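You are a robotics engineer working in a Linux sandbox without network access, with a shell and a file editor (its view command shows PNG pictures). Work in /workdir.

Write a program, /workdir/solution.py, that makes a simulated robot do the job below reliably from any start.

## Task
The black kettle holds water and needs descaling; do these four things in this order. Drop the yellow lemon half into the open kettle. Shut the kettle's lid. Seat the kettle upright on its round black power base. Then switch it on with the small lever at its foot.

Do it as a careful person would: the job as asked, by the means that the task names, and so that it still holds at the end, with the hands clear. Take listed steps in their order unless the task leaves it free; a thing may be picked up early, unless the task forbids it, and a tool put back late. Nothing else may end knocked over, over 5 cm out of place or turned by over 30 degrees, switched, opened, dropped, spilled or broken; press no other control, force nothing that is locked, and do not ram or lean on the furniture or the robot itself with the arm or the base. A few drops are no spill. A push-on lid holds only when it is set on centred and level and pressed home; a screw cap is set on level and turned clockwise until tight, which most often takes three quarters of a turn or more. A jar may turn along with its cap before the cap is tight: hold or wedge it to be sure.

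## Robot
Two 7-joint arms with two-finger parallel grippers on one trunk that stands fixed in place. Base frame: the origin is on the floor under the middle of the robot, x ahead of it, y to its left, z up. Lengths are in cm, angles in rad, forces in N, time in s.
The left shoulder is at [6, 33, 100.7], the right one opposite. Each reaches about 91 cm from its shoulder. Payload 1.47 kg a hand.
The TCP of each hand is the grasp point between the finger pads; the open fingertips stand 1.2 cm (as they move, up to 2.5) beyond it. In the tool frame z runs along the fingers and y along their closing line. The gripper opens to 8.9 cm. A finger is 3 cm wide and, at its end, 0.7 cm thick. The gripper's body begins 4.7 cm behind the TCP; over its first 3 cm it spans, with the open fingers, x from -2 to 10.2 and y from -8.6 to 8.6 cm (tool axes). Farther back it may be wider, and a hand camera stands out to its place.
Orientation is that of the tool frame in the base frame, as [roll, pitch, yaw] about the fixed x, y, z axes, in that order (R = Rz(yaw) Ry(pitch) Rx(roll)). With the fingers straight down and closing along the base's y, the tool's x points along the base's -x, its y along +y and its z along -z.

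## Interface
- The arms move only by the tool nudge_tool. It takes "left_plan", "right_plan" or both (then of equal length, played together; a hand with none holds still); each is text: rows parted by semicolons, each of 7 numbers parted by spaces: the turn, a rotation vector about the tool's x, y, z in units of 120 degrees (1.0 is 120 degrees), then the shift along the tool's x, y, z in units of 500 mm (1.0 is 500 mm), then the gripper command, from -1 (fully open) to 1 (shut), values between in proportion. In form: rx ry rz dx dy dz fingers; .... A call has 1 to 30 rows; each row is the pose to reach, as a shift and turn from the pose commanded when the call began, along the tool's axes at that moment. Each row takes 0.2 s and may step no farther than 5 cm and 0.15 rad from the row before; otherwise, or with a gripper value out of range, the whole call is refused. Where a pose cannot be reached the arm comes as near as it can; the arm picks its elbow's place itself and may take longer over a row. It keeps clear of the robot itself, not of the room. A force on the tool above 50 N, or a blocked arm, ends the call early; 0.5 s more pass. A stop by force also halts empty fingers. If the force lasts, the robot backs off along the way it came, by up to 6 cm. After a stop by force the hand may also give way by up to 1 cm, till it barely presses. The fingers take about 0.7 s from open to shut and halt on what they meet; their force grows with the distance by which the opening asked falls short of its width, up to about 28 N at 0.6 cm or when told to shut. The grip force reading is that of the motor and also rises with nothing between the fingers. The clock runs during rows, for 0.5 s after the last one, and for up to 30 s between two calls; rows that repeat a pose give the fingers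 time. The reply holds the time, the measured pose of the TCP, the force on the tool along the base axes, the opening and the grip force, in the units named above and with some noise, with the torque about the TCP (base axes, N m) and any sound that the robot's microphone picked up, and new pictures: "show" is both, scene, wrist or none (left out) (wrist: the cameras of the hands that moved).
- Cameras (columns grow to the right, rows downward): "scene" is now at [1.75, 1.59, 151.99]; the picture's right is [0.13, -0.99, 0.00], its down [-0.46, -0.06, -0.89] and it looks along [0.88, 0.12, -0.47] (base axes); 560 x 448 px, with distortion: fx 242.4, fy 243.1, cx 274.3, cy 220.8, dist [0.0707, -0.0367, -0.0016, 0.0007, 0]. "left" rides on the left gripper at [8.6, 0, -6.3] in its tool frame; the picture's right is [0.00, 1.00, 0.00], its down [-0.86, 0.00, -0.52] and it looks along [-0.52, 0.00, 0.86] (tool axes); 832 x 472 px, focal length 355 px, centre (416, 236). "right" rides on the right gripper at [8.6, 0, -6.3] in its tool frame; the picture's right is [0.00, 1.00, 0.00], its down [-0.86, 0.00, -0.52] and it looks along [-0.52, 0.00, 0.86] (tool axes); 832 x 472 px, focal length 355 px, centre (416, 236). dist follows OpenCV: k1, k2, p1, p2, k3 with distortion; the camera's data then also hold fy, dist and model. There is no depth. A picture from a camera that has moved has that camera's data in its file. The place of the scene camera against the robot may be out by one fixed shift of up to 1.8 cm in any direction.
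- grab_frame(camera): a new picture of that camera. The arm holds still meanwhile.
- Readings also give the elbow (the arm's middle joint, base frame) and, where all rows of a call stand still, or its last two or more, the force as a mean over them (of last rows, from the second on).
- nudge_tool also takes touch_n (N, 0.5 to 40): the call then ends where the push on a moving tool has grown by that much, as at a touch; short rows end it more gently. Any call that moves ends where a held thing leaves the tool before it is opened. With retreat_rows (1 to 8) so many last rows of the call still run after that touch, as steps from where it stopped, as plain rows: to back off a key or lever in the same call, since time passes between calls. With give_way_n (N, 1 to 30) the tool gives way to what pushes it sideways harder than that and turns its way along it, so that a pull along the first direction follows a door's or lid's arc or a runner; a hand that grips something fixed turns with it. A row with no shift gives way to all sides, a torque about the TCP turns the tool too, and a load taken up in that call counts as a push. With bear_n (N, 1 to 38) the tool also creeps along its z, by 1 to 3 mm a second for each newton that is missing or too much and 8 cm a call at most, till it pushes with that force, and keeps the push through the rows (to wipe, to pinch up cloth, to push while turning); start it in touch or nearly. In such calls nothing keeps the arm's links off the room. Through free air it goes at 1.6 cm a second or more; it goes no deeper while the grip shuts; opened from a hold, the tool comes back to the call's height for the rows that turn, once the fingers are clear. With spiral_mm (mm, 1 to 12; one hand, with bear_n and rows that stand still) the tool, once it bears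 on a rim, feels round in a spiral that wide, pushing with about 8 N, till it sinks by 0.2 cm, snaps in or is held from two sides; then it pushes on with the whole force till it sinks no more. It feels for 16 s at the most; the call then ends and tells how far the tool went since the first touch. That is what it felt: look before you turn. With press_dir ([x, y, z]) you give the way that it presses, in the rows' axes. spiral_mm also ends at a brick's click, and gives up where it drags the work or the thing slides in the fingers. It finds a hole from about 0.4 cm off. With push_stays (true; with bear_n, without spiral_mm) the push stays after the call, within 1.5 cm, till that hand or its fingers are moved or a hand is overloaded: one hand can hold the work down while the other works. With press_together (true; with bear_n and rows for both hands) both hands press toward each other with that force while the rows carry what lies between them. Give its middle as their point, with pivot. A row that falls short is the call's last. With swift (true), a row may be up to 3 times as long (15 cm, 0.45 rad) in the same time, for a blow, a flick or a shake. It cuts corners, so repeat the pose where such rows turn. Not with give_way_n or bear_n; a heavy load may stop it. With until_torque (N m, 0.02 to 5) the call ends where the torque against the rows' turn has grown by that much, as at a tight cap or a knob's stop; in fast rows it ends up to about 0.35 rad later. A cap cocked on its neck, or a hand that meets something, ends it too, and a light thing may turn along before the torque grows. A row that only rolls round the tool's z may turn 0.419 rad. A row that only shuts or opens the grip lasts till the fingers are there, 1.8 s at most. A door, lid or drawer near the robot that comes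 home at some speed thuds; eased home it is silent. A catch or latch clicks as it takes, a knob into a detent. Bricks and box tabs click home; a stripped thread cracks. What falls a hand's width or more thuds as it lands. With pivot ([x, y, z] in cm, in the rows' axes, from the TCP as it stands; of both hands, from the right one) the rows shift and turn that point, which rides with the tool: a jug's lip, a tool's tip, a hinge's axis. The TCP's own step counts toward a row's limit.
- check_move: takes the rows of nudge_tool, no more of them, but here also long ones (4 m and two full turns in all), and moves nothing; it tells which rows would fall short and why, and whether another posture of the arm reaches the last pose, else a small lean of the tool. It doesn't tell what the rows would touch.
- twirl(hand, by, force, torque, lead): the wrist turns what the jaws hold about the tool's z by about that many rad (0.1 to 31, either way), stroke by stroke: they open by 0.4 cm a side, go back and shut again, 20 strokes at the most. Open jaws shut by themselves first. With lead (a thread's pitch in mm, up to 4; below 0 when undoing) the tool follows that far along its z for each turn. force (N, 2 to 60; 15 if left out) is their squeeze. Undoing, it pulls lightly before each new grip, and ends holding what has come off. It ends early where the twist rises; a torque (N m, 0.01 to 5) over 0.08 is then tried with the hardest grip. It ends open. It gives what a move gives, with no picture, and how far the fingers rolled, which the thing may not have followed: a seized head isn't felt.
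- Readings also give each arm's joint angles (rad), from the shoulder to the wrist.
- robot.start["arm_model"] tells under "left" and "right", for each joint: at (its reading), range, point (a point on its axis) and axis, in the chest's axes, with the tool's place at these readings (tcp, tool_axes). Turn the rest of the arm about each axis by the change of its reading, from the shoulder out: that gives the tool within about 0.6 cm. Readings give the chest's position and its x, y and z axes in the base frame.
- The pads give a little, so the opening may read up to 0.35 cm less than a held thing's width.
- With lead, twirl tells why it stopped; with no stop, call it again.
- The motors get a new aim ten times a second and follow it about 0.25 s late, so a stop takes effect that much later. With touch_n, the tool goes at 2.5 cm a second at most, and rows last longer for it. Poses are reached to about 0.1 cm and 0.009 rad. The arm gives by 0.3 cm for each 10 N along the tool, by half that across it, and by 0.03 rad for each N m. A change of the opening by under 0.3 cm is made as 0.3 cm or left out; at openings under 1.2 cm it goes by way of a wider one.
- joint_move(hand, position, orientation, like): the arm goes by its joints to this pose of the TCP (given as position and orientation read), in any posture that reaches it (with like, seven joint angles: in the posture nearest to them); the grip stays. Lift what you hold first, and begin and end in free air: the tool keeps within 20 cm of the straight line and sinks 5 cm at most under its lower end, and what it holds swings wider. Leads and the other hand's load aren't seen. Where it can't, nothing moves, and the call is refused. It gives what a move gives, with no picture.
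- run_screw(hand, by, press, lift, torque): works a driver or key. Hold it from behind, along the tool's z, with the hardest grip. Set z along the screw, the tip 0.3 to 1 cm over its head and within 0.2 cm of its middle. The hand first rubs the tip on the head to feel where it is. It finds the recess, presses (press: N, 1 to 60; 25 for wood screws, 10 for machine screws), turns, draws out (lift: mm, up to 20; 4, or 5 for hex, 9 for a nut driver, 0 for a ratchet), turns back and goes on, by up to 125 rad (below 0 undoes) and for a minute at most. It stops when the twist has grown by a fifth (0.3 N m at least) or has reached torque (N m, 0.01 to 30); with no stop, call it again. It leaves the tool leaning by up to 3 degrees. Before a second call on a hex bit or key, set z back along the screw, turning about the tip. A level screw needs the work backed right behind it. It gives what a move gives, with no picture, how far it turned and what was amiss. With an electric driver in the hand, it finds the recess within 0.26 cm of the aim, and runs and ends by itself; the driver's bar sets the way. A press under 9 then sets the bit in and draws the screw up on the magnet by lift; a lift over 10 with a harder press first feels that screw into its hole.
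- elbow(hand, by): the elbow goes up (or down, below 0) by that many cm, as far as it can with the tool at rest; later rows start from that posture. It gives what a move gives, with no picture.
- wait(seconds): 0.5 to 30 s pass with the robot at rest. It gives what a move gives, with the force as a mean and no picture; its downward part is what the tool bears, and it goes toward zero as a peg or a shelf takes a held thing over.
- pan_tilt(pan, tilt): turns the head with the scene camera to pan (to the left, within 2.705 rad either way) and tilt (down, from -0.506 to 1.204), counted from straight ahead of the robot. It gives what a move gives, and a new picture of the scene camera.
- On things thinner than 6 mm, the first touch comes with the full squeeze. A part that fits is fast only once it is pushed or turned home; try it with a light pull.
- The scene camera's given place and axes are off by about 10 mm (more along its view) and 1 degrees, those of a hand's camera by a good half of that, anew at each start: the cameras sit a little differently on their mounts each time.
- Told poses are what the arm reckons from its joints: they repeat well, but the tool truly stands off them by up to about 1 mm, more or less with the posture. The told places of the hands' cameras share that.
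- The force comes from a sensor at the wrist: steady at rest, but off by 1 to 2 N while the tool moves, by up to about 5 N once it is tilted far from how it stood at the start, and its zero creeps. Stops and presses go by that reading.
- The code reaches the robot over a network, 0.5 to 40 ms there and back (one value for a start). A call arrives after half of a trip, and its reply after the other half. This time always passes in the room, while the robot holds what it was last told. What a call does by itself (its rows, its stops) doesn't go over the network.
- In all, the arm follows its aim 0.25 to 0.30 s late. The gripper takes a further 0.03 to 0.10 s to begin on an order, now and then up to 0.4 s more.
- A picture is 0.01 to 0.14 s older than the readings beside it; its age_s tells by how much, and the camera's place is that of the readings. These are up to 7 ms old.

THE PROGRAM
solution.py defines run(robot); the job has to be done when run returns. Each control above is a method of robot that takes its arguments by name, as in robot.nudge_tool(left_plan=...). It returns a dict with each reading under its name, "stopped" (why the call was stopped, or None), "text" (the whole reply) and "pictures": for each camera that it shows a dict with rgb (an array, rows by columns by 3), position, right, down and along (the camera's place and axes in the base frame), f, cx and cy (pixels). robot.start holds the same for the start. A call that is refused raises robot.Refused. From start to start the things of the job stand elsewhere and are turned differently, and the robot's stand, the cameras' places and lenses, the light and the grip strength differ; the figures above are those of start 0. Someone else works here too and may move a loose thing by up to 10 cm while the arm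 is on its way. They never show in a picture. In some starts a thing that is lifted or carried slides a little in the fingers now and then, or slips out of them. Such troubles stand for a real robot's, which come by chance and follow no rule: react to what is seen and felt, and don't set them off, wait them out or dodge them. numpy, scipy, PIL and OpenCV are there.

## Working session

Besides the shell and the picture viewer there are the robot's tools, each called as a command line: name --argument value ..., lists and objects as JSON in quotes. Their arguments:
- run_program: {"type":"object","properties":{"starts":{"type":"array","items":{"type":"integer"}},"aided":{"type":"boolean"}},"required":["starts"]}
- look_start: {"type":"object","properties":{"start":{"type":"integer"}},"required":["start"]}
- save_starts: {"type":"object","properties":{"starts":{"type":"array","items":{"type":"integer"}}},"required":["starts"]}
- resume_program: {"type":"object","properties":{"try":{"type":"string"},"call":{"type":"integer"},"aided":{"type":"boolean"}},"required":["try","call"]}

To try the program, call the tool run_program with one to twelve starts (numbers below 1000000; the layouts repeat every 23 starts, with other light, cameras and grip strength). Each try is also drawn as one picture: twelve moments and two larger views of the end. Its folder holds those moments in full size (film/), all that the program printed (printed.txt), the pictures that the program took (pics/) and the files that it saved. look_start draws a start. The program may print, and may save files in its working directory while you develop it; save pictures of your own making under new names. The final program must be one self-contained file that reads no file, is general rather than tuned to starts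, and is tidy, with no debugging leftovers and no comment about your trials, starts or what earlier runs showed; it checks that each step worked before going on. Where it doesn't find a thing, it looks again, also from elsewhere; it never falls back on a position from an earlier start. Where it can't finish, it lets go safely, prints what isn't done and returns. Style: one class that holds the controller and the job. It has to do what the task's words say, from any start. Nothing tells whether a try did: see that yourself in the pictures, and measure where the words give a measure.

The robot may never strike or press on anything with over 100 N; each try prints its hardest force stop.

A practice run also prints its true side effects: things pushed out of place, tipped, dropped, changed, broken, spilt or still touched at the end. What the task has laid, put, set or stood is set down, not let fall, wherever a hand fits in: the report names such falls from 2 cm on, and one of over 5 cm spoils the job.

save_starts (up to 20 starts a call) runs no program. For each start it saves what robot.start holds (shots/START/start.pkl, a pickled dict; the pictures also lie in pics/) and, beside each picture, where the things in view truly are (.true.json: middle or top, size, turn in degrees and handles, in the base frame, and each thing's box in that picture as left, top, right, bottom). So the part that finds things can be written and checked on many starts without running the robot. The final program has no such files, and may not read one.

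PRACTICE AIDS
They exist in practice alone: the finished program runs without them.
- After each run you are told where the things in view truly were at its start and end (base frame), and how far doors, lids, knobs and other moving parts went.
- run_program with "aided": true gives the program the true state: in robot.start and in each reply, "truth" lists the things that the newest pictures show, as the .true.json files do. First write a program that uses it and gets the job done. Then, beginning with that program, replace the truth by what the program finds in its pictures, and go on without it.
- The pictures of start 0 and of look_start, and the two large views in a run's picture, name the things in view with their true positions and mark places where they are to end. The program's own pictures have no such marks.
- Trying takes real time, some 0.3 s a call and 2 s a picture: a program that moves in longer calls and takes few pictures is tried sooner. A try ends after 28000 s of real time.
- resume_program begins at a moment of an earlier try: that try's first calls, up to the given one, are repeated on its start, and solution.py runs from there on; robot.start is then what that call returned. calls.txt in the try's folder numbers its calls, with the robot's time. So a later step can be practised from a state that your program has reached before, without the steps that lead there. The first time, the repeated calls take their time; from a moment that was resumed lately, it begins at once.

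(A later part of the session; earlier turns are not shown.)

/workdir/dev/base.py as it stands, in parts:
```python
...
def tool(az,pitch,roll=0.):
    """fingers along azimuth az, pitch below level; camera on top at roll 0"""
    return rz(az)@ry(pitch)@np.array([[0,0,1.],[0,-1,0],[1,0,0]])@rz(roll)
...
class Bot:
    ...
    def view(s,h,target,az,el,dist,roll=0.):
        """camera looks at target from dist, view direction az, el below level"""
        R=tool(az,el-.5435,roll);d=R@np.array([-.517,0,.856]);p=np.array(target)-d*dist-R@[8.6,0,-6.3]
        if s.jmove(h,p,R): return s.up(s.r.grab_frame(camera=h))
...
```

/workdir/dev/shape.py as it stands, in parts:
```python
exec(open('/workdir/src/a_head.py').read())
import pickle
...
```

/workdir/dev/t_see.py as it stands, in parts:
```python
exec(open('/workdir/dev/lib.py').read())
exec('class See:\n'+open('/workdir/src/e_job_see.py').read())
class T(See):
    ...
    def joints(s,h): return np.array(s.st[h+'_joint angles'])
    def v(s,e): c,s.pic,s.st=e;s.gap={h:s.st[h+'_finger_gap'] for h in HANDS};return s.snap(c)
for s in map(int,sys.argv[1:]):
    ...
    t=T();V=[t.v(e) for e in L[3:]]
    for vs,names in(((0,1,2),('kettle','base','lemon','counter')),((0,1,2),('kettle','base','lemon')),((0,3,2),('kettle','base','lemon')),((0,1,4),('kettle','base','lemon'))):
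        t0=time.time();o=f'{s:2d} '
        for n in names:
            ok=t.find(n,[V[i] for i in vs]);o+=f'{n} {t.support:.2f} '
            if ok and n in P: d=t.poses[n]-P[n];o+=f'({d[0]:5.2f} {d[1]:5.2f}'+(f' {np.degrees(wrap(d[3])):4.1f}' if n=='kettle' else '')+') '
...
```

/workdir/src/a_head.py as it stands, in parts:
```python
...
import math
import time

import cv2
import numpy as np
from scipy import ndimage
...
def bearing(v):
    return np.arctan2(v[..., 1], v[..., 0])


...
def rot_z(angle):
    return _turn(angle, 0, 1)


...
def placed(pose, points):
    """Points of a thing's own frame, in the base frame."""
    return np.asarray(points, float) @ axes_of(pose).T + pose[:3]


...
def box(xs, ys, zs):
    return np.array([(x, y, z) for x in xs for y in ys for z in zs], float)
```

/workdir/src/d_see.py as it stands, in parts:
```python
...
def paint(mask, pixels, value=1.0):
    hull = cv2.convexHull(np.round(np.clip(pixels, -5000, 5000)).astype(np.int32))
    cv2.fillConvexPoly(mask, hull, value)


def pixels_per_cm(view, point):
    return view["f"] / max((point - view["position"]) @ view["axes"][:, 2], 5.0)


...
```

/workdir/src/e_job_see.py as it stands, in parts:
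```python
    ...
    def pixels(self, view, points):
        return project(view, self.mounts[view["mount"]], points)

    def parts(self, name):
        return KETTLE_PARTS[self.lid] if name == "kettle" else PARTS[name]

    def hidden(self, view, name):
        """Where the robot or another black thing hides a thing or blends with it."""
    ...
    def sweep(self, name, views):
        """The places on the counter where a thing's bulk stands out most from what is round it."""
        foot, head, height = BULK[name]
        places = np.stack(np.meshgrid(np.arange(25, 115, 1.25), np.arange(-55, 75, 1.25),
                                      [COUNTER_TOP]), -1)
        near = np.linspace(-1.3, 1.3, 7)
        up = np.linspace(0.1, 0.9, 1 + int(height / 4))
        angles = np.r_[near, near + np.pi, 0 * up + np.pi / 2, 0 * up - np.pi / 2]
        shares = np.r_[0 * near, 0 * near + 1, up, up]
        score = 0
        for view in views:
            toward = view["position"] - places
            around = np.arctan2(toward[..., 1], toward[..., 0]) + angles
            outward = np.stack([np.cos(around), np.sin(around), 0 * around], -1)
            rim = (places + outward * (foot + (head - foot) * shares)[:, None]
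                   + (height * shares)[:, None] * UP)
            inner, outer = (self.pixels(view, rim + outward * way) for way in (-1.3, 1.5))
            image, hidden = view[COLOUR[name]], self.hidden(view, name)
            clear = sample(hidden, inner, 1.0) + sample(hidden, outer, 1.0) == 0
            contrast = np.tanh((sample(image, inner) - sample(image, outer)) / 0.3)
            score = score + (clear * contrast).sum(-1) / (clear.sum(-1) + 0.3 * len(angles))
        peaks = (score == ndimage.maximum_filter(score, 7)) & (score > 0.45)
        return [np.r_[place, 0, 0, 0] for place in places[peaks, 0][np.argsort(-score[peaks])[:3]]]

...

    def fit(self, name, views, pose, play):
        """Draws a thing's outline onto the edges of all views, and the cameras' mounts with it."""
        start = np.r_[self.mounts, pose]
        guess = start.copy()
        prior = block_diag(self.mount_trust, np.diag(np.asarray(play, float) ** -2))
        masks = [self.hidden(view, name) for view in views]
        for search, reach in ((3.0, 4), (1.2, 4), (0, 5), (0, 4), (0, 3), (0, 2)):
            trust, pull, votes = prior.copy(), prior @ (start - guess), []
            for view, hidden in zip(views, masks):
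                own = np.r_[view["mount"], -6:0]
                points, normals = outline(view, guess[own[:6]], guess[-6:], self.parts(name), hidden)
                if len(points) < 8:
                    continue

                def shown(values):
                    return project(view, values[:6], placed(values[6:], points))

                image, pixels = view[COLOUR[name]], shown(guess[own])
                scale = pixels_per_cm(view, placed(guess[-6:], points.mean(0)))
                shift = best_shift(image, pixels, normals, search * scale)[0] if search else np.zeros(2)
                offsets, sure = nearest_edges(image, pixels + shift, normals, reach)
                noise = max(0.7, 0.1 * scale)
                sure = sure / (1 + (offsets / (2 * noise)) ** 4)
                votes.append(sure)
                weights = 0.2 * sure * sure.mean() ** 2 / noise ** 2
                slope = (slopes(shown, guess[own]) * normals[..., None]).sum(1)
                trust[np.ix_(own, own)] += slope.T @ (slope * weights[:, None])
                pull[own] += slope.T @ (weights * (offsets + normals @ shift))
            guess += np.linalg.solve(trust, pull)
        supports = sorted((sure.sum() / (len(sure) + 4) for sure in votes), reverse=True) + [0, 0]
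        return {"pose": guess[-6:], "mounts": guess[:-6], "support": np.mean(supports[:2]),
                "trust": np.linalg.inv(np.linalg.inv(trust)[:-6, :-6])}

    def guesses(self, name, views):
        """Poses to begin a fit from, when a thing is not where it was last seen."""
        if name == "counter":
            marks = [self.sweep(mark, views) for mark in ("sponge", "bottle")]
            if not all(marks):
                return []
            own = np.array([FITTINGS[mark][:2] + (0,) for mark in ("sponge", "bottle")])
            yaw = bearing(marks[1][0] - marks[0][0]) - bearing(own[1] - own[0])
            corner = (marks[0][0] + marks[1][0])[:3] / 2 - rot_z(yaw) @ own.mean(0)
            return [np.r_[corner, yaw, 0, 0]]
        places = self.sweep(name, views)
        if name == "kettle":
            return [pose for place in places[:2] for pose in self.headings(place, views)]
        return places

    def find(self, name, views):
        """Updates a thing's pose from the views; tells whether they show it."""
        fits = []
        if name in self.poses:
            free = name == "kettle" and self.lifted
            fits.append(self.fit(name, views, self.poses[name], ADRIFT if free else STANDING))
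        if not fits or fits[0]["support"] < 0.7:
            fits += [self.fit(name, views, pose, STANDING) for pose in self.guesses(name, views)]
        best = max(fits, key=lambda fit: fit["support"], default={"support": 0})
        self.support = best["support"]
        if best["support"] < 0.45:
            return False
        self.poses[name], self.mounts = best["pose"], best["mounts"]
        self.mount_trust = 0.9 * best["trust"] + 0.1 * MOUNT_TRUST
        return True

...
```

View /workdir/pics/m.png

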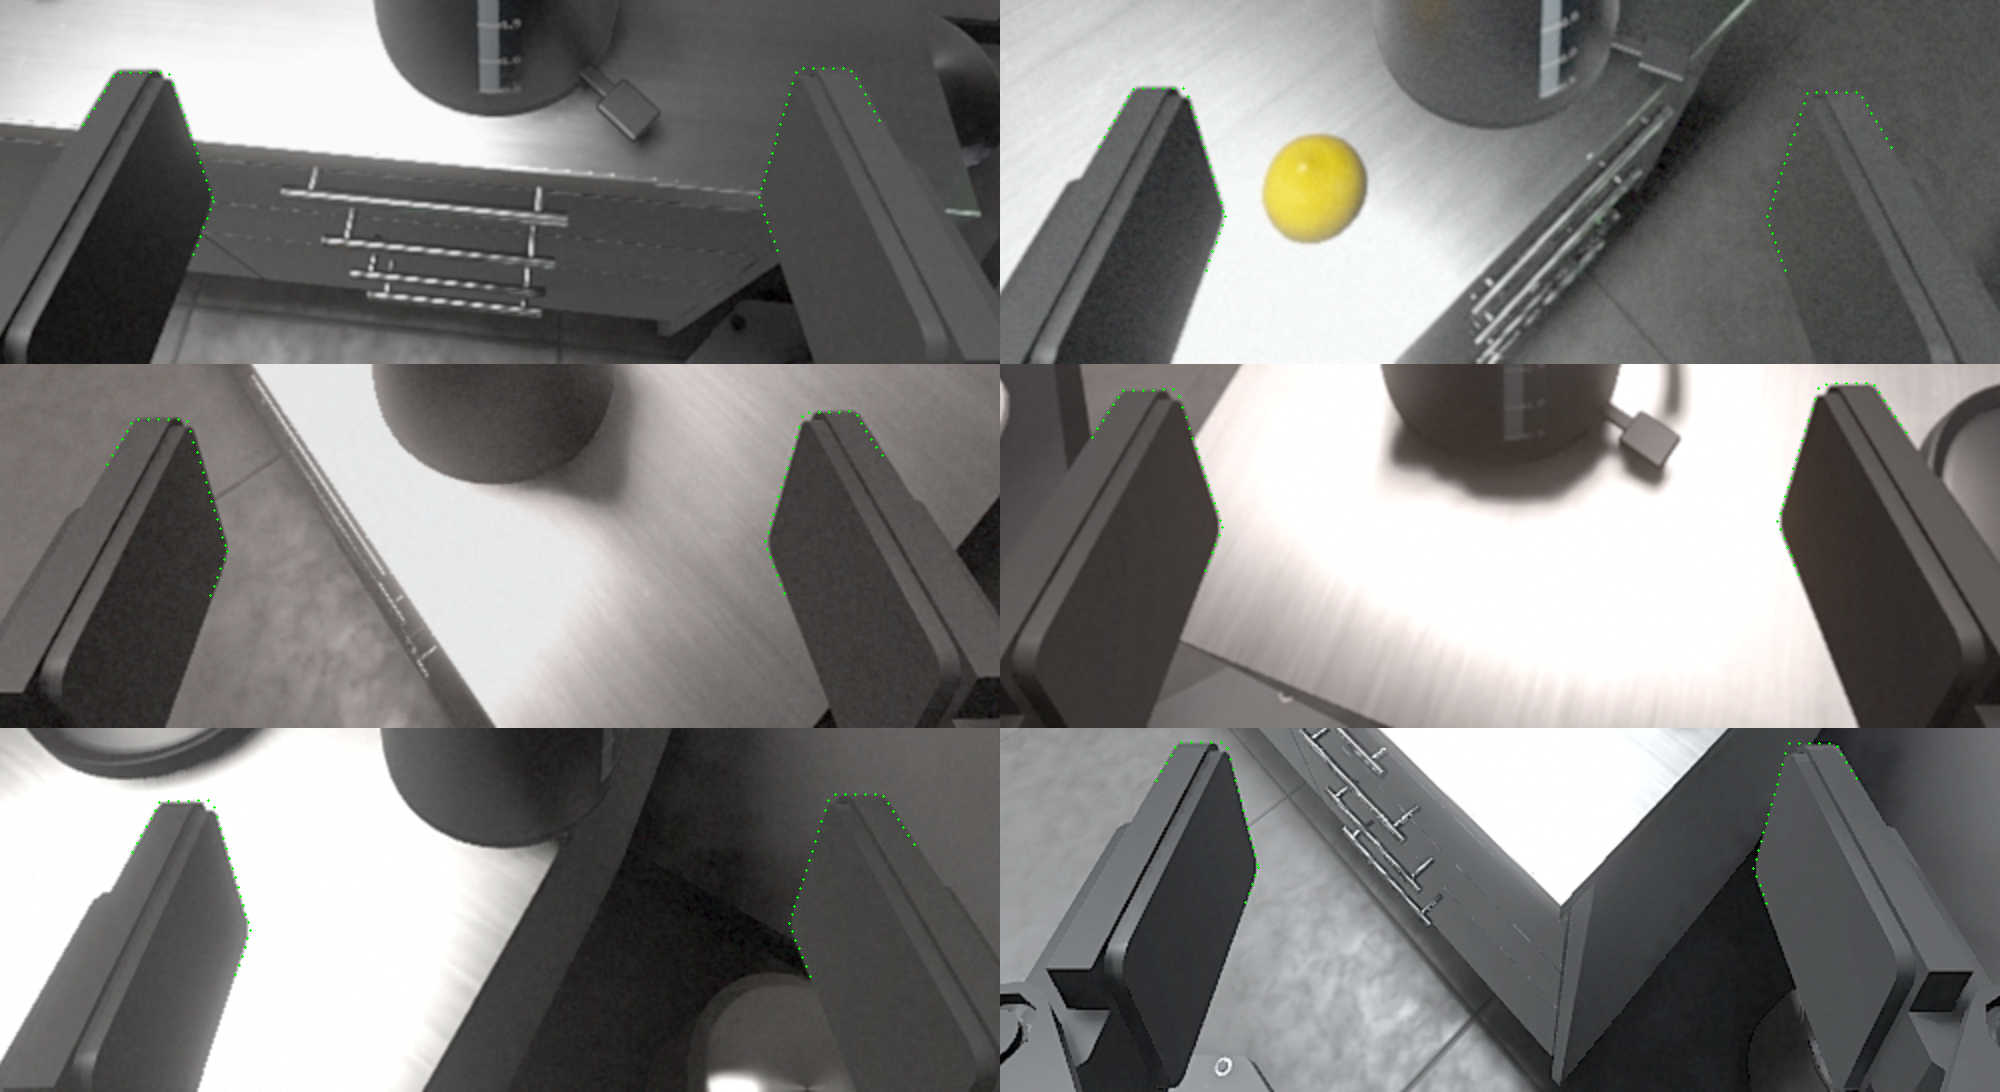

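```bash
cd /workdir && python3 - <<'EOF'
p='/workdir/src/e_job_see.py';s=open(p).read()
s=s.replace('''    def fit(self, name, views, pose, play):
        """Draws a thing's outline onto the edges of all views, and the cameras' mounts with it."""
        start = np.r_[self.mounts, pose]
        guess = start.copy()
        prior = block_diag(self.mount_trust, np.diag(np.asarray(play, float) ** -2))
        masks = [self.hidden(view, name) for view in views]
''','''    def fit(self, parts, colour, views, masks, pose, play):
        """Draws a thing's outline onto the edges of all views, and the cameras' mounts with it."""
        start = np.r_[self.mounts, pose]
        guess = start.copy()
        prior = block_diag(self.mount_trust, np.diag(np.asarray(play, float) ** -2))
''')
s=s.replace("guess[-6:], self.parts(name), hidden)","guess[-6:], parts, hidden)")
s=s.replace("image, pixels = view[COLOUR[name]], shown","image, pixels = view[colour], shown")
s=s.replace("scale = pixels_per_cm(view, placed(guess[-6:], points.mean(0)))","scale = min(pixels_per_cm(view, placed(guess[-6:], points.mean(0))), 10.0)")
s=s.replace('''"support": np.mean(supports[:2]),
                "trust": np.linalg.inv(np.linalg.inv(trust)[:-6, :-6])}
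''','''"trust": np.linalg.inv(np.linalg.inv(trust)[:-6, :-6]),
                "support": 0.7 * supports[0] + 0.3 * supports[1]}

    def adopt(self, fit):
        self.mounts = fit["mounts"]
        self.mount_trust = 0.97 * fit["trust"] + 0.03 * MOUNT_TRUST

    def calibrate(self, hand, view):
        """Fits a hand's camera to its own open fingertips."""
        point, axes = self.tool(hand)
        tips, mask = [], np.zeros_like(view["robot"])
        for side in (1, -1):
            tips.append(box([-1.46, 1.46], [side * 4.43, side * 5.17], [-0.4, 1.16]) @ axes.T)
            root = box([-1.8, 1.8], [side * 4.2, side * 6], [-3, -0.2]) @ axes.T
            paint(mask, self.pixels(view, point + root))
        fit = self.fit(tips, "black", [view], [mask], np.r_[point, 0, 0, 0], [0.02] * 3 + [0.001] * 3)
        if fit["support"] > 0.35:
            self.adopt(fit)
        self.support = fit["support"]
''')
s=s.replace('''            marks = [self.sweep(mark, views) for mark in ("sponge", "bottle")]
            if not all(marks):
                return []
            own = np.array([FITTINGS[mark][:2] + (0,) for mark in ("sponge", "bottle")])
            yaw = bearing(marks[1][0] - marks[0][0]) - bearing(own[1] - own[0])
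            corner = (marks[0][0] + marks[1][0])[:3] / 2 - rot_z(yaw) @ own.mean(0)
            return [np.r_[corner, yaw, 0, 0]]
''','''            own = np.array([FITTINGS[mark][:2] + (0,) for mark in ("sponge", "bottle")])
            poses = []
            for sponge, bottle in product(self.sweep("sponge", views), self.sweep("bottle", views)):
                if abs(np.linalg.norm(bottle - sponge) - np.linalg.norm(own[1] - own[0])) < 5:
                    yaw = bearing(bottle - sponge) - bearing(own[1] - own[0])
                    corner = (sponge + bottle)[:3] / 2 - rot_z(yaw) @ own.mean(0)
                    poses.append(np.r_[corner, yaw, 0, 0])
            return poses
''')
s=s.replace('''        fits = []
        if name in self.poses:
            free = name == "kettle" and self.lifted
            fits.append(self.fit(name, views, self.poses[name], ADRIFT if free else STANDING))
        if not fits or fits[0]["support"] < 0.7:
            fits += [self.fit(name, views, pose, STANDING) for pose in self.guesses(name, views)]
''','''        fit = partial(self.fit, self.parts(name), COLOUR[name], views,
                      [self.hidden(view, name) for view in views])
        fits = []
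        if name in self.poses:
            fits.append(fit(self.poses[name], ADRIFT if name == "kettle" and self.lifted else STANDING))
        if not fits or fits[0]["support"] < 0.7:
            fits += [fit(pose, STANDING) for pose in self.guesses(name, views)]
''')
s=s.replace('''key=lambda fit: fit["support"]''','''key=lambda each: each["support"]''')
s=s.replace('''        self.poses[name], self.mounts = best["pose"], best["mounts"]
        self.mount_trust = 0.9 * best["trust"] + 0.1 * MOUNT_TRUST
''','''        self.poses[name] = best["pose"]
        self.adopt(best)
        self.all=[round(float(f['support']),2) for f in fits]
''')
s=s.replace("np.arange(25, 115, 1.25), np.arange(-55, 75, 1.25)","np.arange(25, 130, 1.25), np.arange(-55, 75, 1.25)")
open(p,'w').write(s)
p='/workdir/src/a_head.py';s=open(p).read()
s=s.replace('import time\n','import time\nfrom functools import partial\nfrom itertools import product\n')
open(p,'w').write(s)
p='/workdir/dev/t_see.py';s=open(p).read()
s=s.replace("    def v(s,e)","    def tool(s,h): return np.array(s.st[h+'_position']),Rotation.from_euler('xyz',s.st[h+'_orientation']).as_matrix()\n    def v(s,e)")
s=s.replace("    for vs,names","    for i,h in((1,'left'),(2,'right')): t.st=L[3+i][2];t.calibrate(h,V[i]);print('%.2f'%t.support,end=' ')\n    print()\n    for vs,names")
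s=s.replace("{t.support:.2f} '","{t.all if ok else t.support} '")
open(p,'w').write(s)
EOF
export OMP_NUM_THREADS=1 OPENBLAS_NUM_THREADS=1; python3 dev/t_see.py 0 1 2 3 4 5 > /tmp/a.txt 2>&1 & python3 dev/t_see.py 6 7 8 9 10 11 > /tmp/b.txt 2>&1; wait; cat /tmp/a.txt /tmp/b.txt
```

```text
0.32 0.28 
 0 kettle [0.86, 0.53, 0.33, 0.28] ( 0.24 -0.44  0.0) base [0.78, 0.21, 0.31] ( 0.45 -0.04) lemon [0.83] ( 0.27 -0.01) counter [0.54] [ 48.22 -20.6    0.3 ] lid 0.84 5.4s
 0 kettle [0.89] ( 0.24 -0.38  0.1) base [0.78] ( 0.34 -0.15) lemon [0.83] ( 0.10 -0.09)  lid 0.85 0.4s
 0 kettle [0.89] ( 0.14 -0.44 -0.4) base [0.79] ( 0.33 -0.34) lemon [0.78] ( 0.29 -0.11)  lid 0.82 0.4s
 0 kettle [0.86] (-0.01 -0.37 -0.4) base [0.83] ( 0.24 -0.18) lemon [0.83] ( 0.23 -0.07)  lid 0.83 0.4s
0.35 0.50 
 1 kettle [0.86, 0.47, 0.26, 0.31] ( 0.22  0.58  0.7) base [0.84, 0.18, 0.13] ( 0.40  0.28) lemon [0.76] ( 0.17  0.57) counter [0.55] [ 23.01   5.23 -44.92] lid 0.61 5.8s
 1 kettle [0.86] (-0.01  0.43  0.2) base [0.84] ( 0.29  0.27) lemon [0.76] ( 0.09  0.53)  lid 0.85 0.4s
 1 kettle [0.85] (-0.00  0.50  0.2) base [0.82] ( 0.29  0.30) lemon [0.78] ( 0.07  0.56)  lid 0.77 0.4s
 1 kettle [0.86] (-0.02  0.25  0.1) base [0.86] ( 0.21  0.25) lemon [0.74] ( 0.10  0.43)  lid 0.82 0.3s
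0.45 0.29 
 2 kettle [0.75, 0.46, 0.28, 0.59] (-0.12 -0.08  0.4) base [0.84, 0.21, 0.16] (-0.10 -0.02) lemon [0.78] ( 0.06  0.11) counter [0.54] [ 47.64 -20.63   0.15] lid 0.79 5.4s
 2 kettle [0.82] (-0.29 -0.25  0.2) base [0.83] (-0.20 -0.35) lemon [0.8] (-0.13 -0.16)  lid 0.87 0.4s
 2 kettle [0.81] (-0.16 -0.07  0.1) base [0.83] (-0.11 -0.25) lemon [0.79] (-0.03 -0.07)  lid 0.83 0.4s
 2 kettle [0.81] (-0.14 -0.24  0.2) base [0.82] (-0.11 -0.36) lemon [0.79] (-0.02 -0.11)  lid 0.80 0.4s
0.32 0.49 
 3 kettle [0.78, 0.55, 0.25, 0.19] (-0.15  0.37 -0.3) base [0.84, 0.15, 0.21] ( 0.22  0.49) lemon [0.79] (-0.03  0.49) counter [0.6] [ 48.22 -25.09   0.43] lid 0.82 5.5s
 3 kettle [0.83] (-0.02  0.21  0.3) base [0.84] ( 0.12  0.39) lemon [0.8] (-0.11  0.38)  lid 0.88 0.4s
 3 kettle [0.84] ( 0.03  0.19  0.0) base [0.85] ( 0.09  0.28) lemon [0.79] (-0.01  0.37)  lid 0.87 0.4s
 3 kettle [0.84] ( 0.06  0.15  0.1) base [0.82] ( 0.21  0.20) lemon [0.78] ( 0.08  0.23)  lid 0.81 0.5s
0.44 0.52 
 4 kettle [0.86, 0.51, 0.19, 0.16] ( 0.22  0.07 -0.3) base [0.85, 0.22, 0.21] ( 0.29  0.12) lemon [0.77] ( 0.16  0.18) counter [0.63] [ 48.4  -25.14   0.09] lid 0.91 4.5s
 4 kettle [0.87] ( 0.19  0.02 -0.2) base [0.85] ( 0.40  0.01) lemon [0.76] ( 0.25  0.08)  lid 0.91 0.4s
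 4 kettle [0.87] ( 0.21  0.03 -0.3) base [0.8] ( 0.17 -0.11) lemon [0.75] ( 0.38  0.14)  lid 0.79 0.4s
 4 kettle [0.87] ( 0.07 -0.03 -0.4) base [0.86] ( 0.37 -0.03) lemon [0.76] ( 0.23  0.01)  lid 0.84 0.4s
0.01 0.24 
 5 kettle [0.81, 0.38, 0.24, 0.23] ( 0.14  0.10  0.3) base [0.77, 0.22, 0.21] (-0.38  0.57) lemon [0.79] (-0.94  0.38) counter [0.6] [ 47.82 -25.06   0.23] lid 0.67 4.2s
 5 kettle [0.83] ( 0.05  0.06  0.5) base [0.77] (-0.13  0.29) lemon [0.79] (-0.43  0.25)  lid 0.74 0.3s
 5 kettle [0.82] ( 0.27  0.57 -0.3) base [0.82] ( 0.26  0.48) lemon [0.8] ( 0.10  0.57)  lid 0.70 0.4s
 5 kettle [0.83] ( 0.31  0.38  0.0) base [0.74] ( 0.07  0.27) lemon [0.81] ( 0.13  0.27)  lid 0.65 0.3s
0.25 0.52 
 6 kettle [0.81, 0.43, 0.2, 0.23] (-0.27  0.24  0.0) base [0.85, 0.37, 0.15] (-0.14  0.14) lemon [0.77] ( 0.03  0.26) counter [0.57] [ 23.09   5.05 -44.88] lid 0.69 3.7s
 6 kettle [0.81] (-0.08  0.24 -0.2) base [0.85] (-0.03  0.11) lemon [0.77] (-0.05  0.25)  lid 0.78 0.2s
 6 kettle [0.81] (-0.10  0.27 -0.3) base [0.84] (-0.08  0.12) lemon [0.56, 0.56] ( 0.15  0.45)  lid 0.84 0.4s
 6 kettle [0.81] (-0.06  0.19 -0.2) base [0.85] (-0.08  0.14) lemon [0.76] (-0.08  0.21)  lid 0.69 0.2s
0.31 0.51 
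 7 kettle [0.85, 0.51, 0.31, 0.14] ( 0.04  0.51  0.3) base [0.9, 0.21, 0.22] ( 0.02  0.33) lemon [0.83] (-0.13  0.34) counter [0.63] [ 48.15 -24.91   0.18] lid 0.73 3.5s
 7 kettle [0.86] ( 0.18  0.29  0.1) base [0.9] ( 0.12  0.25) lemon [0.83] (-0.07  0.33)  lid 0.92 0.2s
 7 kettle [0.86] ( 0.21  0.29 -0.2) base [0.89] ( 0.16  0.11) lemon [0.79] ( 0.05  0.38)  lid 0.86 0.2s
 7 kettle [0.85] ( 0.17  0.10  0.3) base [0.81] ( 0.14  0.02) lemon [0.82] ( 0.10  0.12)  lid 0.91 0.2s
0.22 0.33 
 8 kettle [0.85, 0.49, 0.24, 0.23] ( 0.18  0.29 -0.2) base [0.83, 0.21, 0.22] ( 0.21  0.34) lemon [0.77] ( 0.31 -0.01) counter [0.62] [ 48.38 -29.95   0.07] lid 0.76 3.0s
 8 kettle [0.86] ( 0.29  0.09 -0.1) base [0.83] ( 0.32  0.15) lemon [0.81] ( 0.24  0.14)  lid 0.87 0.2s
 8 kettle [0.87] ( 0.27  0.19 -0.1) base [0.83] ( 0.24  0.13) lemon [0.54, 0.54] ( 0.58  0.34)  lid 0.82 0.4s
 8 kettle [0.86] ( 0.23  0.02 -0.2) base [0.83] ( 0.08  0.01) lemon [0.82] ( 0.28  0.09)  lid 0.85 0.2s
0.22 0.20 
 9 kettle [0.84, 0.53, 0.28, 0.14] ( 0.42  0.41 -0.2) base [0.8, 0.18, 0.24] ( 0.68  0.31) lemon [0.78] ( 0.59  0.53) counter [0.54] [ 53.37 -29.83   0.17] lid 0.79 2.6s
 9 kettle [0.87] ( 0.32  0.25 -0.2) base [0.8] ( 0.44  0.35) lemon [0.8] ( 0.40  0.58)  lid 0.79 0.2s
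 9 kettle [0.87] ( 0.40  0.38 -0.2) base [0.82] ( 0.49  0.44) lemon [0.8] ( 0.45  0.61)  lid 0.79 0.2s
 9 kettle [0.84] ( 0.35  0.01 -0.2) base [0.83] ( 0.45  0.07) lemon [0.68, 0.69] ( 0.42  0.17)  lid 0.67 0.4s
0.26 0.45 
10 kettle [0.84, 0.32, 0.14, 0.15] ( 0.11 -0.35 -0.2) base [0.83, 0.42, 0.23] ( 0.13 -0.27) lemon [0.76] ( 0.34  0.80) counter [0.57] [ 37.19  -2.   -45.05] lid 0.62 3.3s
10 kettle [0.82] ( 0.35  0.13 -0.2) base [0.82] ( 0.21 -0.13) lemon [0.78] ( 0.30  0.18)  lid 0.81 0.2s
10 kettle [0.85] ( 0.24  0.07  0.2) base [0.83] ( 0.20 -0.00) lemon [0.77] ( 0.05  0.09)  lid 0.72 0.2s
10 kettle [0.86] ( 0.11 -0.12 -0.1) base [0.88] ( 0.08 -0.02) lemon [0.82] ( 0.04  0.00)  lid 0.83 0.2s
0.32 0.50 
11 kettle [0.76, 0.51, 0.38, 0.35] (-0.03  0.33  1.4) base [0.83, 0.32, 0.2] ( 0.20  0.45) lemon [0.69] (-0.45  0.36) counter [0.51] [ 52.89 -24.85   0.19] lid 0.82 2.7s
11 kettle [0.81] (-0.05  0.28  0.8) base [0.83] ( 0.14  0.38) lemon [0.64, 0.65] (-0.28  0.28)  lid 0.85 0.4s
11 kettle [0.82] (-0.07  0.30  0.7) base [0.83] ( 0.09  0.41) lemon [0.53, 0.53] ( 0.13  0.43)  lid 0.52 0.4s
11 kettle [0.83] (-0.04  0.23  0.7) base [0.8] ( 0.09  0.27) lemon [0.68, 0.67] (-0.28  0.29)  lid 0.79 0.4s
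```

```bash
cd /workdir && cat dev/e5.py | head -50; cat dev/e6.py; grep -n "heard" -r runs/00[67]*/printed.txt | head
```

```text
def run(robot):
    b=Bot(robot);Z=np.array([0,0,1.])
    K,y=b.kettle();U=np.array([np.cos(y),np.sin(y),0]);V=np.cross(Z,U)
    b.jmove('right',[30,-45,135],tool(0,.6))
    h='left';L=np.array(b.truth['lemon half']['centre']);L[2]=93.3
    R=tool(-.1,.7);b.jmove(h,L-R[:,2]*8+Z*20,R);b.move(h,L-R[:,2]*8);b.up(robot.grab_frame(camera=h))
    b.move(h,L,step=1.5,touch_n=8);b.tr(h,'at lemon');b.up(robot.grab_frame(camera=h));b.fingers(h,gapcmd(4.8),5);b.tr(h,'grip');print(b.truth['lemon half'])
    b.move(h,L+Z*28);b.tr(h,'lift');b.up(robot.grab_frame(camera=h));print(b.truth['lemon half'])
    R=tool(-.7,.7);b.move(h,K+Z*27-U*2,R);b.move(h,K+Z*23.5-U*1,R,touch_n=8);b.tr(h,'over');b.up(robot.grab_frame(camera=h))
    b.fingers(h,gapcmd(7.5),5);b.tr(h,'drop');b.up(robot.grab_frame(camera=h));print(b.truth['lemon half'])
    b.move(h,K+Z*33-U*8,tool(-.7,.9));b.up(robot.grab_frame(camera=h));print(b.truth['lemon half'])
    b.jmove(h,[40,40,125],tool(-.6,.2))
    h='right';b.fingers(h,1)
    R=tool(y+np.pi-.3,.5)
    def lid(a,d,n):
        a=np.radians(a);return K+U*(6.25-d*np.cos(a)+n*np.sin(a))+Z*(19.9+d*np.sin(a)+n*np.cos(a))+V*3.2
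    tip=R[:,2]*2.4
    b.jmove(h,lid(82,9,7)-tip,R);b.tr(h,'pre')
    for a in(72,62,52,42,32,22,12):
        b.move(h,lid(a,9,.9)-tip,step=1.5);b.tr(h,'lid %d'%a);b.move(h,lid(a,9,3)-tip,step=1.5);b.up(robot.wait(seconds=2));b.tr(h,'   free')
        if b.truth['kettle lid']['now']<2:break
    b.move(h,K+U*22+Z*30);b.fingers(h,gapcmd(8))
    b.up(robot.grab_frame(camera='left'))
    K,y=b.kettle();U=np.array([np.cos(y),np.sin(y),0])
    R=tool(y+np.pi/2,.1,.6);G=K+U*12.55+Z*12+R[:,2]*.7
    b.move(h,G-R[:,2]*8+Z*18,R);b.move(h,G-R[:,2]*8,R);b.move(h,G,step=2,touch_n=6);b.fingers(h,1,6);b.tr(h,'grip')
    b.move(h,G+Z*6,R,step=1);b.tr(h,'lift6')
    B=np.array(b.truth['kettle base']['top']);d=B-K
    b.move(h,G+d+Z*4,R,step=2);b.move(h,G+d+Z*2.5,R,step=2);b.tr(h,'over');b.up(robot.grab_frame(camera='left'));b.up(robot.grab_frame(camera=h))
    for k in(1,.5,0,-.4,-.8):
        b.move(h,G+d+Z*k,R,step=.5);b.tr(h,'down %.1f'%k)
        if b.st[h+'_ft_force'][2]>-2:break
    b.fingers(h,gapcmd(8),6);b.move(h,G+d-R[:,2]*10,step=2);b.tr(h,'back');print(b.truth);b.up(robot.grab_frame(camera='left'))
    b.move(h,G+d-R[:,2]*16+Z*5);b.fingers(h,1)
    s=b.truth['kettle switch'];S=np.array(s['handles'][0]);R=tool(.5,.7);tip=R[:,2]*2.4-R[:,0]*1.3
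    b.move(h,S+Z*6-tip-[3,0,0],R);b.up(robot.grab_frame(camera=h))
    for k in(2,1,.5,0,-.4,-.8,-1.2,-1.6):
        b.move(h,S+Z*k-tip,R,step=1);b.tr(h,'sw %.1f'%k);print('      ',b.truth['kettle switch']['now'])
        if b.st[h+'_ft_force'][2]>12:break
    b.move(h,S+Z*6-tip-[3,0,0],R);b.up(robot.grab_frame(camera=h));b.up(robot.grab_frame(camera='left'));b.up(robot.wait(seconds=10));b.tr(h,'end');print(b.truth)
    b.up(robot.grab_frame(camera='left'))
    b.save()
def run(robot):
    b=Bot(robot);Z=np.array([0,0,1.]);h='right';b.grip[h]=1
    b.up(robot.grab_frame(camera='scene'))
    K=np.array([58.62,10.26,91]);y=np.radians(-94);U=np.array([np.cos(y),np.sin(y),0])
    R=tool(y+np.pi/2,.1,.6);G=K+U*12.55+Z*12+R[:,2]*.7
    B=np.array([79.2,-.8,92.7]);d=B-K
    b.move(h,G+d+Z*4,R,step=2);b.move(h,G+d+Z*2.5,R,step=2);b.tr(h,'over');b.up(robot.grab_frame(camera='left'));b.up(robot.grab_frame(camera=h))
    for k in(1,.5,0,-.4,-.8,-1.2):
        b.move(h,G+d+Z*k,R,step=.5);b.tr(h,'down %.1f'%k)
        if b.st[h+'_ft_force'][2]>-2:break
    b.fingers(h,gapcmd(8),6);b.move(h,G+d-R[:,2]*10,step=2);b.tr(h,'back');print(b.truth);b.up(robot.grab_frame(camera='left'))
    b.move(h,G+d-R[:,2]*16+Z*5);b.fingers(h,1)
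    s=b.truth['kettle switch'];S=np.array(s['handles'][0]);R=tool(.5,.7);tip=R[:,2]*2.4-R[:,0]*1.3
    b.move(h,S+Z*6-tip-[3,0,0],R);b.up(robot.grab_frame(camera=h))
    for k in(2,1,.5,0,-.4,-.8,-1.2,-1.6):
        b.move(h,S+Z*k-tip,R,step=1);b.tr(h,'sw %.1f'%k);print('      ',b.truth['kettle switch']['now'])
        if b.st[h+'_ft_force'][2]>12:break
    b.move(h,S+Z*6-tip-[3,0,0],R);b.up(robot.grab_frame(camera=h));b.up(robot.grab_frame(camera='left'));b.up(robot.wait(seconds=30));b.tr(h,'end');print(b.truth)
    b.up(robot.grab_frame(camera='left'))
    b.save()
runs/006_start2/printed.txt:7:drop p [ 58.73  11.47 114.47] rpy [ -0.1  39.9 -39.9] F [-0.2, 0.1, 0.1] M [-0.03, 0.01, 0.06] gap 7.49 0.1 | [58.5, 7.2, 100.8] -94.0 tilt 0 foot 91.0 lid 81.8 ['heard: thud']
runs/006_start2/printed.txt:11:lid 72 p [ 60.86   3.88 120.81] rpy [-0.2 28.6 68.8] F [-1.1, -0.3, 0.7] M [-0.08, -0.05, -0.13] gap 0.0 17.9 | [58.5, 7.2, 100.8] -94.0 tilt 0 foot 91.0 lid -0.0 ['heard: click']
runs/007_start2/printed.txt:18:sw -0.4 p [67.77 -6.45 97.29] rpy [-0.2 40.  28.6] F [-1.0, -0.2, 0.7] M [-0.02, -0.04, -0.04] gap 0.0 17.9 | [78.9, -4.1, 102.4] -94.0 tilt 0 foot 92.6 lid -0.0 ['heard: click']
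```

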